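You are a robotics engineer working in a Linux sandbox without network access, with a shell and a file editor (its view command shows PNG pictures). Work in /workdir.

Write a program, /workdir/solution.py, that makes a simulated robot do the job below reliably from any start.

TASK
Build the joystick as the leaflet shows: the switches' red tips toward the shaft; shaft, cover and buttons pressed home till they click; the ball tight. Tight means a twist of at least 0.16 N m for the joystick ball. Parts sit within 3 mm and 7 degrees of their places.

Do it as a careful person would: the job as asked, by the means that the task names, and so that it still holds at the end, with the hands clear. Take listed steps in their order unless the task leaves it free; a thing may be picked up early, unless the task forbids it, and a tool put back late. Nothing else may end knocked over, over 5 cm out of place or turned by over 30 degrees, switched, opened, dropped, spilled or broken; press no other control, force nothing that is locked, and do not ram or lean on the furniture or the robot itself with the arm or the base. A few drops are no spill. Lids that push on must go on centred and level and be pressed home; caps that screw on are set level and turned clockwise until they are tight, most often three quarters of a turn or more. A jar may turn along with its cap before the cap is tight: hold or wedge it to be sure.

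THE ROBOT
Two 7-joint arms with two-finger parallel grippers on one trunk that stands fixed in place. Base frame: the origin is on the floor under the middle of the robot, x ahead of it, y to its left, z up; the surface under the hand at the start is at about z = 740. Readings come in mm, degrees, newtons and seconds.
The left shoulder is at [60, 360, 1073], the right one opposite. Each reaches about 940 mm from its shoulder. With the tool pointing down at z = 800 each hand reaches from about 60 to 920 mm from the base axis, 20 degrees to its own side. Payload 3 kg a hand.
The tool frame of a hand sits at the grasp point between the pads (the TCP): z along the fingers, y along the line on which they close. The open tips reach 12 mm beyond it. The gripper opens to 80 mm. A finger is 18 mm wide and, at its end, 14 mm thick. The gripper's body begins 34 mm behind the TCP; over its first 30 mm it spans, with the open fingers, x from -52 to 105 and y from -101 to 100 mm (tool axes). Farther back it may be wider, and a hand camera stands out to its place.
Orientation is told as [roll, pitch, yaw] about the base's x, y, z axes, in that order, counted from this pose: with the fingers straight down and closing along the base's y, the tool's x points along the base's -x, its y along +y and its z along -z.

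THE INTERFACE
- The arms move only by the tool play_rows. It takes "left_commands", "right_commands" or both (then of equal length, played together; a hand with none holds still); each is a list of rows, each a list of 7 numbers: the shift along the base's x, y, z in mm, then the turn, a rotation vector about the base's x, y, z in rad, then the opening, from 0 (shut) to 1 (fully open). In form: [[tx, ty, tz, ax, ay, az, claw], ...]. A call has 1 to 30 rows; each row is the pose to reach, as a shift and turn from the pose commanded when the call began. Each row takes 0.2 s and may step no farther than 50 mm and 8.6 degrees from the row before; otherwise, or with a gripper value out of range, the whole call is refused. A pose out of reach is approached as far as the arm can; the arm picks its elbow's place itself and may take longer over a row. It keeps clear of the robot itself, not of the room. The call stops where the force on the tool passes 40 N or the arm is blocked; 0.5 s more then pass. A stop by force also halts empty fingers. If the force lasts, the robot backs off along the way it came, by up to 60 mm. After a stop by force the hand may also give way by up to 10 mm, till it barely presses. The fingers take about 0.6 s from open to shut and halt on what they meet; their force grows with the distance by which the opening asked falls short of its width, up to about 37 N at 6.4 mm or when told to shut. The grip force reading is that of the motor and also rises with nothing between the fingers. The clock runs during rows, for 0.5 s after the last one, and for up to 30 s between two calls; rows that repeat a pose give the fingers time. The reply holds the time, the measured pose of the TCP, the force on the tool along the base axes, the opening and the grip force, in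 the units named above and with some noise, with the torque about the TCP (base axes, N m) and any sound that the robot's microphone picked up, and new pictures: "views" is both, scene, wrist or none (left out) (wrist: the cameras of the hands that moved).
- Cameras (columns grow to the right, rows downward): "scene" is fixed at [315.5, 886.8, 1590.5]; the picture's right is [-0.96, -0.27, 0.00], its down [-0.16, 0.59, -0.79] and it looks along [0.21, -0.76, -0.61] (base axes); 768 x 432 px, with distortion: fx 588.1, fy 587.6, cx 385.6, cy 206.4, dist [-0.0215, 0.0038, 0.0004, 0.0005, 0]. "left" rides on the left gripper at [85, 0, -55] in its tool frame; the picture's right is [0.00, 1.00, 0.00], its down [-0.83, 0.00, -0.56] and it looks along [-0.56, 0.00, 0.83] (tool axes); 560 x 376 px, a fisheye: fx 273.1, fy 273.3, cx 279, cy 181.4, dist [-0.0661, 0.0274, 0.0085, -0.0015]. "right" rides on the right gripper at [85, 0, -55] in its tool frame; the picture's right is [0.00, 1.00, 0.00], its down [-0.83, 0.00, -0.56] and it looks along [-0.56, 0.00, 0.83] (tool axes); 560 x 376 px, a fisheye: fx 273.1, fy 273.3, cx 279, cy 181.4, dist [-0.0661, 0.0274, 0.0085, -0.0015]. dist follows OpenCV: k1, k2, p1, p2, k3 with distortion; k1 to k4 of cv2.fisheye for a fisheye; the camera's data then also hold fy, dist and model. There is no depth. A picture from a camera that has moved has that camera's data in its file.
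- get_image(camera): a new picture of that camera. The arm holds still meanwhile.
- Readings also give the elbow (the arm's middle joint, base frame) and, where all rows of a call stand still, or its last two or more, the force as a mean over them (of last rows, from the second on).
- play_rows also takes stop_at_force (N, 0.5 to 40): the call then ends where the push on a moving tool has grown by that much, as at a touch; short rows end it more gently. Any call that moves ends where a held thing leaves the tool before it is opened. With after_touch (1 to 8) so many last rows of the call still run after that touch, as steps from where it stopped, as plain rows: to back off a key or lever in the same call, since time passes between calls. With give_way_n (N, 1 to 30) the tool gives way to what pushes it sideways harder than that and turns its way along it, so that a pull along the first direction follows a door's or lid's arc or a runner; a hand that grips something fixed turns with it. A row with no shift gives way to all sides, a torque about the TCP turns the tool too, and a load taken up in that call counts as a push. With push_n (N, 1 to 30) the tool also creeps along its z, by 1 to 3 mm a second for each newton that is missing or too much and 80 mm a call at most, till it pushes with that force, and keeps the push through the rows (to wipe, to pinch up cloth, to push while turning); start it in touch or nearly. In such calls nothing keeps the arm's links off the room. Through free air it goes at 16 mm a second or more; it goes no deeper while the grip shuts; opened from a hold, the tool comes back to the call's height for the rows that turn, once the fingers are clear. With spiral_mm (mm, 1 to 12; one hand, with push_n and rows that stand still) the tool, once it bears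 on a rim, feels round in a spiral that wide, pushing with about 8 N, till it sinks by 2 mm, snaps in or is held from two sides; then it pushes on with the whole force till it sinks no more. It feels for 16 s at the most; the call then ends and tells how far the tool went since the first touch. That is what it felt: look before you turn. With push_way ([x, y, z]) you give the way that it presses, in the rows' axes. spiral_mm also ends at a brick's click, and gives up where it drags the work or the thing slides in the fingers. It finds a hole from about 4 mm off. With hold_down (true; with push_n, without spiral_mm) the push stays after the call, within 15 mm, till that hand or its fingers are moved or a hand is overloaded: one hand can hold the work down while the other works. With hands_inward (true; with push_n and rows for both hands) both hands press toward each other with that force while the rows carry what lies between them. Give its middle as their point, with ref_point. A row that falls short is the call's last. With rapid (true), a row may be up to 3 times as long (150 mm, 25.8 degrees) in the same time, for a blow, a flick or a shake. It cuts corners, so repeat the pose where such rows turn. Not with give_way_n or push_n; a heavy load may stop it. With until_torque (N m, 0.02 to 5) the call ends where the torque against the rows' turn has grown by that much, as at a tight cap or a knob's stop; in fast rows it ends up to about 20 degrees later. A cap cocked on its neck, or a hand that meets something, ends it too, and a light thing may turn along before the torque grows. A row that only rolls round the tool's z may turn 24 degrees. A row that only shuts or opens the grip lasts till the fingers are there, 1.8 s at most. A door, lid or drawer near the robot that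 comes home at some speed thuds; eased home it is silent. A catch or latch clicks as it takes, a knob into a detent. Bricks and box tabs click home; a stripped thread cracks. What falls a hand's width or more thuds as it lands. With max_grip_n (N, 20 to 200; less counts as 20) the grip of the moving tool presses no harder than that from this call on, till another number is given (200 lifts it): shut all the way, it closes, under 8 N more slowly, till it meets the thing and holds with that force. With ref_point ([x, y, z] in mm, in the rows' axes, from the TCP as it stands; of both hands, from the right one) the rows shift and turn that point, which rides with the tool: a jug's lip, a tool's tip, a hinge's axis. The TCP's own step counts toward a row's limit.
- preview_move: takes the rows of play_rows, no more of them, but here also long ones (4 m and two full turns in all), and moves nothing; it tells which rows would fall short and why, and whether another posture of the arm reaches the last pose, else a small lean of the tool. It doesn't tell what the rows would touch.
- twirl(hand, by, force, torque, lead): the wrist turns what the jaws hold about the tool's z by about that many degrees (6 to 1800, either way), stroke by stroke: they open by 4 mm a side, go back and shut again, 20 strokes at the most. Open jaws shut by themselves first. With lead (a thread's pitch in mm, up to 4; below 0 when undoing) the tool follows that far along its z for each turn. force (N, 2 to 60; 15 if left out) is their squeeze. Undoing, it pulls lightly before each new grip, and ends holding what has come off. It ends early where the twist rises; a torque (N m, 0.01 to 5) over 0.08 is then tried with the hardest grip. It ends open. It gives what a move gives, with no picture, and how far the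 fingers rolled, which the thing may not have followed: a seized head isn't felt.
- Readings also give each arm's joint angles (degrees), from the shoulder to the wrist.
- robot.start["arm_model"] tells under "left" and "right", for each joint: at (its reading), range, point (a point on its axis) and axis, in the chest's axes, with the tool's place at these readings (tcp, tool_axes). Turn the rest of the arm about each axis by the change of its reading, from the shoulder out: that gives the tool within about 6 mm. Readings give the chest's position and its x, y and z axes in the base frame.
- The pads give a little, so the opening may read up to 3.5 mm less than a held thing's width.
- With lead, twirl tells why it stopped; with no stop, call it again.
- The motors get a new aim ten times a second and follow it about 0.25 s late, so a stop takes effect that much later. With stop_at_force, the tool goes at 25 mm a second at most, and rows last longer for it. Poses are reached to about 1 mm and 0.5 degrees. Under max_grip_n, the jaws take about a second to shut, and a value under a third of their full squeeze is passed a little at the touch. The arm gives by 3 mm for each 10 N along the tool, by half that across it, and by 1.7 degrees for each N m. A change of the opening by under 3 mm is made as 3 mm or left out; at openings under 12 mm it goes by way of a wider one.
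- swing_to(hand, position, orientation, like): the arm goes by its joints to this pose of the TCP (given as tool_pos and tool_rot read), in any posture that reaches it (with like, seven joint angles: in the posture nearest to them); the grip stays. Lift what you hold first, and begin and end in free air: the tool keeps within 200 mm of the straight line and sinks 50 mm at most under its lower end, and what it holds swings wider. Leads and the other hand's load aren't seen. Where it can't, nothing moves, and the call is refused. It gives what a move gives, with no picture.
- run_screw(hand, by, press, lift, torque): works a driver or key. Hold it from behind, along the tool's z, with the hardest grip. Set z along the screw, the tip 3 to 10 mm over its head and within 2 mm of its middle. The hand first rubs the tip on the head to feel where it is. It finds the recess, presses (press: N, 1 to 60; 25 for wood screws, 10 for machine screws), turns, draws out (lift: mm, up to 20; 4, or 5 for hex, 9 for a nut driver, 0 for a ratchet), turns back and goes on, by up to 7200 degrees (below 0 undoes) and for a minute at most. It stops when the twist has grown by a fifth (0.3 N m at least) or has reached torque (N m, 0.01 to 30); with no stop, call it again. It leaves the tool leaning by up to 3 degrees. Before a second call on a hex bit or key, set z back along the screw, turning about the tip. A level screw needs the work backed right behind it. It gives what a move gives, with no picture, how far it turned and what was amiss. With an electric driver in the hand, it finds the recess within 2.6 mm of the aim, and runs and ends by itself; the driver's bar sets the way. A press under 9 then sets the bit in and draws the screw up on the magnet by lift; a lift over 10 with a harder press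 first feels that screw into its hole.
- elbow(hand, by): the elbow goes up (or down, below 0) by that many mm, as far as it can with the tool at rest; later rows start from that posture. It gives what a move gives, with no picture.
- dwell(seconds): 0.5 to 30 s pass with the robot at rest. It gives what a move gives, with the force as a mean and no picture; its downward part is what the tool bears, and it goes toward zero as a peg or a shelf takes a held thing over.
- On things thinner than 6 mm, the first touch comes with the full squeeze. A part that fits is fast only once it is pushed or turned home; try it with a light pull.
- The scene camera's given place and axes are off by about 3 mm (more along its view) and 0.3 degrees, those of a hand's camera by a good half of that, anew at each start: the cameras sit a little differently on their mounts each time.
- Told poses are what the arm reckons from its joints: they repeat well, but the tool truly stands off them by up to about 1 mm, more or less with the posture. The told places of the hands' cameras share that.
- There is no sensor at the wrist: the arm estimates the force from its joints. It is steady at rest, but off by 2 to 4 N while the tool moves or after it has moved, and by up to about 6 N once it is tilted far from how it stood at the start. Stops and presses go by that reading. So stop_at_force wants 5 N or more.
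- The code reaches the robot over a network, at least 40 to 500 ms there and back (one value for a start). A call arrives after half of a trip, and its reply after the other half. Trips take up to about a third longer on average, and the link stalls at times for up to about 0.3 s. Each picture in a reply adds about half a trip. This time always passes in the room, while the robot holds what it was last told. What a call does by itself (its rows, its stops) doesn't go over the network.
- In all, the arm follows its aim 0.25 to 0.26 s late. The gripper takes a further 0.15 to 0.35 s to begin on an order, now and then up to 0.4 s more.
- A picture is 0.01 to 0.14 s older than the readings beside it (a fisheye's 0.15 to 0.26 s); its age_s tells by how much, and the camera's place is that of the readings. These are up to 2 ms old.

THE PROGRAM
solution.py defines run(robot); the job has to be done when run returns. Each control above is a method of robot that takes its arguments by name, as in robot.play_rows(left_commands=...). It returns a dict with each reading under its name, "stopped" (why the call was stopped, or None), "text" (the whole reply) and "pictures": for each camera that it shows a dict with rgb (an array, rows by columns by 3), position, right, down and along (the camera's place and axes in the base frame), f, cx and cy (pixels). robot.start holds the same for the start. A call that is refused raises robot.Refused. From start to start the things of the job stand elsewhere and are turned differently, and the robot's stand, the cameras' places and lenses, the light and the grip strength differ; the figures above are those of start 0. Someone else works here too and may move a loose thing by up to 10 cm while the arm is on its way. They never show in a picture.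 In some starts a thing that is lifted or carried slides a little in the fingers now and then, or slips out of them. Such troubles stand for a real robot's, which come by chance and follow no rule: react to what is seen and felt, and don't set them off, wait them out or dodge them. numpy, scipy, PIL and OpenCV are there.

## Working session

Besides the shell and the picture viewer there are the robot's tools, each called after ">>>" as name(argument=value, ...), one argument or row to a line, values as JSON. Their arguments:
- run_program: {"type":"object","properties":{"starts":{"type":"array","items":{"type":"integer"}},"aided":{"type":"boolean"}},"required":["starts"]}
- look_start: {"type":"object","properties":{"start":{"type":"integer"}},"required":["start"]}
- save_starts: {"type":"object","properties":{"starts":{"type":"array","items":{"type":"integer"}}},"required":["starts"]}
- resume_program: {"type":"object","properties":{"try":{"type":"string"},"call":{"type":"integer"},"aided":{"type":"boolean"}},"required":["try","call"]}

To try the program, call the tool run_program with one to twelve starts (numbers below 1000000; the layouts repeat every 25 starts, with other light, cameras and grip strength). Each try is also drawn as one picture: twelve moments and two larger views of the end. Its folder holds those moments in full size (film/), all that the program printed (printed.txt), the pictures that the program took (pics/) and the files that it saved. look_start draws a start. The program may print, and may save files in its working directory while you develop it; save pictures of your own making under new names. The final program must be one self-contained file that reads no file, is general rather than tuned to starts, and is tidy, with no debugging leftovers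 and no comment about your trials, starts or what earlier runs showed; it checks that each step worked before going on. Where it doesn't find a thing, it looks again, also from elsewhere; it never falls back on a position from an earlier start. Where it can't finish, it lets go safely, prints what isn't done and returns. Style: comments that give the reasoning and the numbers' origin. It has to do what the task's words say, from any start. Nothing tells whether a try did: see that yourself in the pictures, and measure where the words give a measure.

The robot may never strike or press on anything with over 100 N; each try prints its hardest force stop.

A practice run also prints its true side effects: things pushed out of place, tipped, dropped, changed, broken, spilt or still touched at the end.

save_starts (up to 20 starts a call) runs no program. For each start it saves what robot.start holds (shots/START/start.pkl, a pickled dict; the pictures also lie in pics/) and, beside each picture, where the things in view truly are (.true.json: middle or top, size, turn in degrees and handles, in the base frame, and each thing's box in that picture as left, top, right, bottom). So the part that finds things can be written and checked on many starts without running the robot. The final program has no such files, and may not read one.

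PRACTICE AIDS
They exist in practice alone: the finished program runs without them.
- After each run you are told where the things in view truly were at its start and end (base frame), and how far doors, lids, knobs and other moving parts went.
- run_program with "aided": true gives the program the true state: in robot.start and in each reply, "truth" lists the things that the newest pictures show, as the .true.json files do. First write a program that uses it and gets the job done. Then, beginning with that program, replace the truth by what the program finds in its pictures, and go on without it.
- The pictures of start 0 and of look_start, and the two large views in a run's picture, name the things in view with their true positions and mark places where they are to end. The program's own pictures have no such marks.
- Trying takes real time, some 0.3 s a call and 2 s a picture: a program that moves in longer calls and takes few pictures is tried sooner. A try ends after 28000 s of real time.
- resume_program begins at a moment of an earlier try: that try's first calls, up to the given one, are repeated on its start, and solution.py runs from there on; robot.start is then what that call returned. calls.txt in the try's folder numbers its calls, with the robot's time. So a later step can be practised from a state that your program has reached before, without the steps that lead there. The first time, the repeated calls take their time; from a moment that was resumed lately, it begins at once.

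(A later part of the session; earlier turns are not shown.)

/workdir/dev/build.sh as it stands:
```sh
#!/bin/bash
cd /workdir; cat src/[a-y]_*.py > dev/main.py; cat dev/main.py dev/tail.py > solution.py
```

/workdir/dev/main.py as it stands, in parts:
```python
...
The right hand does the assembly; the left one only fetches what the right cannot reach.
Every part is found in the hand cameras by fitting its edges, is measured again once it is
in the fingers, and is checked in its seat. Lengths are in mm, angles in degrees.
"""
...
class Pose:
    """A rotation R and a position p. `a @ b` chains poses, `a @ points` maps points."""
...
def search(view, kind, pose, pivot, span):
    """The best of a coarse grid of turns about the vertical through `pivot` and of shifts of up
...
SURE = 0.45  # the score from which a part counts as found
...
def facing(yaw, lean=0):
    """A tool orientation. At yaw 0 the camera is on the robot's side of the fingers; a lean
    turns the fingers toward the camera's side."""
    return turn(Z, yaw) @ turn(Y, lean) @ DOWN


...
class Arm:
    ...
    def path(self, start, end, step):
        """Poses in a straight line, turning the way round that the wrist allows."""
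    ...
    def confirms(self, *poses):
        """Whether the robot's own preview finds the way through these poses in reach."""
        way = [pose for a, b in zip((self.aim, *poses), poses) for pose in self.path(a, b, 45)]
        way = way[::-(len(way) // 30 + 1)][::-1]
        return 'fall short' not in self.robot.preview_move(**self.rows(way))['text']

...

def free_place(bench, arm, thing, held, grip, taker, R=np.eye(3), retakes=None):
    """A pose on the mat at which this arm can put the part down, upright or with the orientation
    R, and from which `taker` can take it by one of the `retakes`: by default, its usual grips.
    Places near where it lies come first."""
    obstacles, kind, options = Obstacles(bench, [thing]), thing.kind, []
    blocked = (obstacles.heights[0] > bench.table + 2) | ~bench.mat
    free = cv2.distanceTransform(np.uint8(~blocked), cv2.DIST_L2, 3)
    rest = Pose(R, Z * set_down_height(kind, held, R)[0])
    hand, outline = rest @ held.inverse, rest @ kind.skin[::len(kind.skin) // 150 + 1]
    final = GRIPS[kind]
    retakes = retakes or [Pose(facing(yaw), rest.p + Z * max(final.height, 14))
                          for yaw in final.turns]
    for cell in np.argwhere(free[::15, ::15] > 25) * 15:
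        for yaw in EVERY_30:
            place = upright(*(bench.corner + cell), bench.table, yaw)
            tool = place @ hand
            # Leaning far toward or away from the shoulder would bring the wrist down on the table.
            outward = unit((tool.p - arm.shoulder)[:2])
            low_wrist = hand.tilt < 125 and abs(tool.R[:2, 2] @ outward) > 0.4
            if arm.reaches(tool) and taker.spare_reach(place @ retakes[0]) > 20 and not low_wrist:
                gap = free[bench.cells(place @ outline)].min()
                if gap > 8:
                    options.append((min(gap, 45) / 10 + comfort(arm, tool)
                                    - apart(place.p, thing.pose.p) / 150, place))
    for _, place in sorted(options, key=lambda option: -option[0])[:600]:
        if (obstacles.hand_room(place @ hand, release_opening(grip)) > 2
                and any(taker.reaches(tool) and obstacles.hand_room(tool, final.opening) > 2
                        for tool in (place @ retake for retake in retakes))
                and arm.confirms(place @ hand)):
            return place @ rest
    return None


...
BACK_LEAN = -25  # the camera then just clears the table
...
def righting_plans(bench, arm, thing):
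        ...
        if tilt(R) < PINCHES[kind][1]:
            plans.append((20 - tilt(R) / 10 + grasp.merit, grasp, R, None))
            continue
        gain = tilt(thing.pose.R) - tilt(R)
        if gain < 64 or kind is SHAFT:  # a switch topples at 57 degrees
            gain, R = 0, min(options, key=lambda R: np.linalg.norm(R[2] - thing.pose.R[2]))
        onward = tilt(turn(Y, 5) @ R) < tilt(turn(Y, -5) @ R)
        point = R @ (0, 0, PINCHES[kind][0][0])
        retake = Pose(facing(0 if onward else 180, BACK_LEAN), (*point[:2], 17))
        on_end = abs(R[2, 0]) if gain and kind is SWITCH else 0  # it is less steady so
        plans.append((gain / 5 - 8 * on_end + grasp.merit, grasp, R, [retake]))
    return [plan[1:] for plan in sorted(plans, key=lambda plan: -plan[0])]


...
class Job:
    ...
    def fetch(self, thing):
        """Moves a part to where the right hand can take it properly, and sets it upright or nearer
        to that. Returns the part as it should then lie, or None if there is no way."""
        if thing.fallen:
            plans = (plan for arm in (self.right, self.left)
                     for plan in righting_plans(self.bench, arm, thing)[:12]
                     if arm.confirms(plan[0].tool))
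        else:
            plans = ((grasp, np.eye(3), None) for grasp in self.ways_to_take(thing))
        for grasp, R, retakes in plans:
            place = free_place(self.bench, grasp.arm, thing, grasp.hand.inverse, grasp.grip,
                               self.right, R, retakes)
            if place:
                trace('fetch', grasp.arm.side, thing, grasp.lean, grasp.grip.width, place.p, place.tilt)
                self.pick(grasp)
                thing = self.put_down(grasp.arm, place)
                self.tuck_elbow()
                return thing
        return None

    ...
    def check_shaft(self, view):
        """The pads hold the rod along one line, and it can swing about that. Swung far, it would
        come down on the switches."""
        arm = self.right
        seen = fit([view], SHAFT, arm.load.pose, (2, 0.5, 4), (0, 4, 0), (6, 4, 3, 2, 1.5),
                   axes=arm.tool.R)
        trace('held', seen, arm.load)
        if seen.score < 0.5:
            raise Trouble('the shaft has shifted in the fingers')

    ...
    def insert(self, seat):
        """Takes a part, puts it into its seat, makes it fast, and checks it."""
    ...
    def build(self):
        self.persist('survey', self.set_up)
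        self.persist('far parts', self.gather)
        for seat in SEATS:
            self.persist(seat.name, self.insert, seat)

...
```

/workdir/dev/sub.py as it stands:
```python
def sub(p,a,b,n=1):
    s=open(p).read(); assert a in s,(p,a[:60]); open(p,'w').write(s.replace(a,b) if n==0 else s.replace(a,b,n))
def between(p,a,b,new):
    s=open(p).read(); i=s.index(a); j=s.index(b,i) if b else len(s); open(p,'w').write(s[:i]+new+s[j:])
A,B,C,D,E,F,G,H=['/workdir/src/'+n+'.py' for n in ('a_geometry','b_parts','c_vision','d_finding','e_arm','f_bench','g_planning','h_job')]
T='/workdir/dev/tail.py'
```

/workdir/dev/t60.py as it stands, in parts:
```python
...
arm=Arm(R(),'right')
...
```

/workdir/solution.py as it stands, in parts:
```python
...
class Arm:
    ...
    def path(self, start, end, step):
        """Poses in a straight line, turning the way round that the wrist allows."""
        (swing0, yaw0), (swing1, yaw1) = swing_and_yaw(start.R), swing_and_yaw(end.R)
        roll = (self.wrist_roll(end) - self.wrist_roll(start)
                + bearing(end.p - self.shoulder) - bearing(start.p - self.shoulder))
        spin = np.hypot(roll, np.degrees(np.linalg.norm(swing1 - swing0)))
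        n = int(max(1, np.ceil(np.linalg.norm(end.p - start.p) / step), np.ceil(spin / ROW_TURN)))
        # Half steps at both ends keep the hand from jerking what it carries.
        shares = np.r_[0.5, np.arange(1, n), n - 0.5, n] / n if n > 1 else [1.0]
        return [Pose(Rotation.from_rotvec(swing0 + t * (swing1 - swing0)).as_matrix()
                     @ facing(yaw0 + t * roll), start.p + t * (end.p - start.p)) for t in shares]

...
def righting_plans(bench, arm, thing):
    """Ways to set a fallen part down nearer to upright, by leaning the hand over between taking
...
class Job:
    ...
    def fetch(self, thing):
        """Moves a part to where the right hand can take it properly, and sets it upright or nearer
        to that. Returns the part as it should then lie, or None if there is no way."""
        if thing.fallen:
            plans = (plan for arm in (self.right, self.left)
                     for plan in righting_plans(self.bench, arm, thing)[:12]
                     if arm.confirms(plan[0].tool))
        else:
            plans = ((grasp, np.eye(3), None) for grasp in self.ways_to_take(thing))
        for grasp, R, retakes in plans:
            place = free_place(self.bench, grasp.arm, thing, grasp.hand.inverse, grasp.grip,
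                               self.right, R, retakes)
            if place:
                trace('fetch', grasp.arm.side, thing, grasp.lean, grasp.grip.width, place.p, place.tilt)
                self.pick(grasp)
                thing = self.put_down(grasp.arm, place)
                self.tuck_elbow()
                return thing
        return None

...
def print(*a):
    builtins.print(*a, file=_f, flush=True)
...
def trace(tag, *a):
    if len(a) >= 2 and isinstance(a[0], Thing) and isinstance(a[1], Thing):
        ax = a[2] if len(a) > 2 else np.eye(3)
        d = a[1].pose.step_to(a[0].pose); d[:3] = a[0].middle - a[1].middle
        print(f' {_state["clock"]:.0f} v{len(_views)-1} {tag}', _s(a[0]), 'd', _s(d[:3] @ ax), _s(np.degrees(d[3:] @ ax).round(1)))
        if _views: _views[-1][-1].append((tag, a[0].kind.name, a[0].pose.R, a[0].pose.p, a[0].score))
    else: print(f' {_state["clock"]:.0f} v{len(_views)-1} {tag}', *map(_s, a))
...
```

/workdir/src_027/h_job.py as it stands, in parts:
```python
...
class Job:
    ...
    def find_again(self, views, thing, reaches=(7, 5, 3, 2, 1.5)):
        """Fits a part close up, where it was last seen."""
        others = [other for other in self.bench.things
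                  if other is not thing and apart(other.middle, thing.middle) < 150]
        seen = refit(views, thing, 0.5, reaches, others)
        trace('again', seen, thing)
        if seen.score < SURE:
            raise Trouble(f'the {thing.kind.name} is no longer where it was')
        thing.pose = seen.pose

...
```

```bash
cd /workdir; cat > /tmp/e3.py <<'EOF'
import sys; sys.path.insert(0,'/workdir/dev')
from sub import *
sub(G,'''def free_place(bench, arm, thing, held, grip, taker, R=np.eye(3), retakes=None):
    """A pose on the mat at which this arm can put the part down, upright or with the orientation
    R, and from which `taker` can take it by one of the `retakes`: by default, its usual grips.
    Places near where it lies come first."""''','''def free_place(bench, arm, thing, held, grip, taker, R=np.eye(3), pinch=None):
    """A pose on the mat at which this arm can put the part down, upright or with the orientation
    R, and from which `taker` can take it by its usual grip, or else by `pinch` if that is given.
    Places near where it lies come first."""''')
sub(G,'''    retakes = retakes or [Pose(facing(yaw), rest.p + Z * max(final.height, 14))
                          for yaw in final.turns]
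''','''    retakes = [pinch] if pinch else [Pose(facing(yaw), rest.p + Z * max(final.height, 14))
                                     for yaw in final.turns]
''')
sub(G,'''                and arm.confirms(place @ hand)):
''','''                and arm.confirms(place @ hand) and (not pinch or taker.confirms(place @ pinch))):
''')
sub(G,'''        retake = Pose(facing(0 if onward else 180, BACK_LEAN), (*point[:2], 17))''','''        pinch = Pose(facing(0 if onward else 180, BACK_LEAN), (*point[:2], 17))''')
sub(G,"grasp, R, [retake]))","grasp, R, pinch))")
sub(H,"for grasp, R, retakes in plans:","for grasp, R, pinch in plans:")
sub(H,"self.right, R, retakes)","self.right, R, pinch)")
sub(H,"if seen.score < 0.5:","if seen.score < SURE:")
sub(A,'''Every part is found in the hand cameras by fitting its edges, is measured again once it is
in the fingers, and is checked in its seat. Lengths are in mm, angles in degrees.''','''Every part is found in the hand cameras by fitting its edges, is felt into its seat, and is
checked there by its click, its twist or a picture. After any trouble the table is surveyed
anew and what has fallen is stood up. Lengths are in mm, angles in degrees.''')
EOF
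python3 /tmp/e3.py
cat > dev/final.sh <<'EOF'
#!/bin/bash
cd /workdir; bash dev/build.sh; grep -v '^ *trace(' dev/main.py > solution.py
python3 - <<'PY'
import ast,re,builtins
s=open('/workdir/solution.py').read(); t=ast.parse(s)
names=re.findall(r'[A-Za-z_]\w*',s)
from collections import Counter
c=Counter(names)
defs=[n.name for n in ast.walk(t) if isinstance(n,(ast.FunctionDef,ast.ClassDef))]+[n.id for n in ast.walk(t) if isinstance(n,ast.Name) and isinstance(n.ctx,ast.Store)]+[a.asname or a.name for n in ast.walk(t) if isinstance(n,(ast.Import,ast.ImportFrom)) for a in n.names]
print('once:',sorted({d for d in defs if c[d]<2}))
args={a.arg for n in ast.walk(t) if isinstance(n,ast.arguments) for a in n.args+n.kwonlyargs+[x for x in (n.vararg,n.kwarg) if x]}|{n.name for n in ast.walk(t) if isinstance(n,ast.ExceptHandler)}
print('undefined:',sorted({n.id for n in ast.walk(t) if isinstance(n,ast.Name) and isinstance(n.ctx,ast.Load)}-set(defs)-args-set(dir(builtins))))
print('long:',[i+1 for i,l in enumerate(s.split('\n')) if len(l)>100],'lines',s.count('\n'))
print([l for l in s.split('\n') if re.search(r'trace|truth|open\(|debug|trial',l)])
PY
EOF
bash dev/final.sh; python3 dev/t60.py | head -12
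```

```text
once: ['__add__', '__matmul__', '__post_init__', 'run', 'yaw1']
undefined: []
long: [] lines 2172
[]
shaft (656.01,-203.91,755.39) yaw -101.4 tilt 102.3 s=1.00 low -0.6 151 0
   0 20 1.40 tilt 102.3 hand tilt 180 [-2.9  0.1 19.4] [-0. -0.  3.] False [ 661. -211.  755.]
   0 20 1.40 tilt 102.3 hand tilt 180 [-2.9  0.1 19.4] [0. 0. 3.] False [ 661. -211.  755.]
shaft (656.02,-203.86,755.93) yaw -101.1 tilt 102.9 s=1.00 low -1.1 156 0
   0 20 1.40 tilt 102.9 hand tilt 180 [-2.9  0.1 19.3] [ 0. -0.  3.] False [ 661. -211.  756.]
   0 20 1.40 tilt 102.9 hand tilt 180 [-2.9  0.1 19.3] [0. 0. 3.] False [ 661. -211.  756.]
shaft (656.00,-204.07,754.46) yaw -102.5 tilt 100.5 s=1.00 low -1.4 158 0
   0 20 1.40 tilt 100.5 hand tilt 180 [-2.9  0.1 19.5] [0. 0. 3.] False [ 661. -211.  754.]
   0 20 1.40 tilt 100.5 hand tilt 180 [-2.9  0.1 19.5] [-0. -0.  3.] False [ 661. -211.  754.]
shaft (656.02,-203.79,757.08) yaw -100.8 tilt 103.6 s=1.00 low 0.5 165 0
   10 20 1.40 tilt 105.6 hand tilt 168 [-2.9  0.1 19.3] [0.5 0.  3. ] False [ 661. -211.  759.]
   10 20 1.40 tilt 105.6 hand tilt 172 [-2.9  0.1 19.3] [ 0.5 -0.   3. ] False [ 661. -211.  759.]
```

```bash
cd /workdir; python3 - <<'EOF'
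import sys; sys.path.insert(0,'/workdir/dev')
from sub import *
sub(E,"(swing0, yaw0), (swing1, yaw1) =","(swing0, yaw0), (swing1, _) =")
sub(H,"righting_plans(self.bench, arm, thing)[:12]","righting_plans(self.bench, arm, thing)[:20]")
EOF
bash dev/final.sh; cp -r src src_039; cp solution.py dev/final_039.py
```

```text
once: ['__add__', '__matmul__', '__post_init__', 'run']
undefined: []
long: [] lines 2172
[]
```

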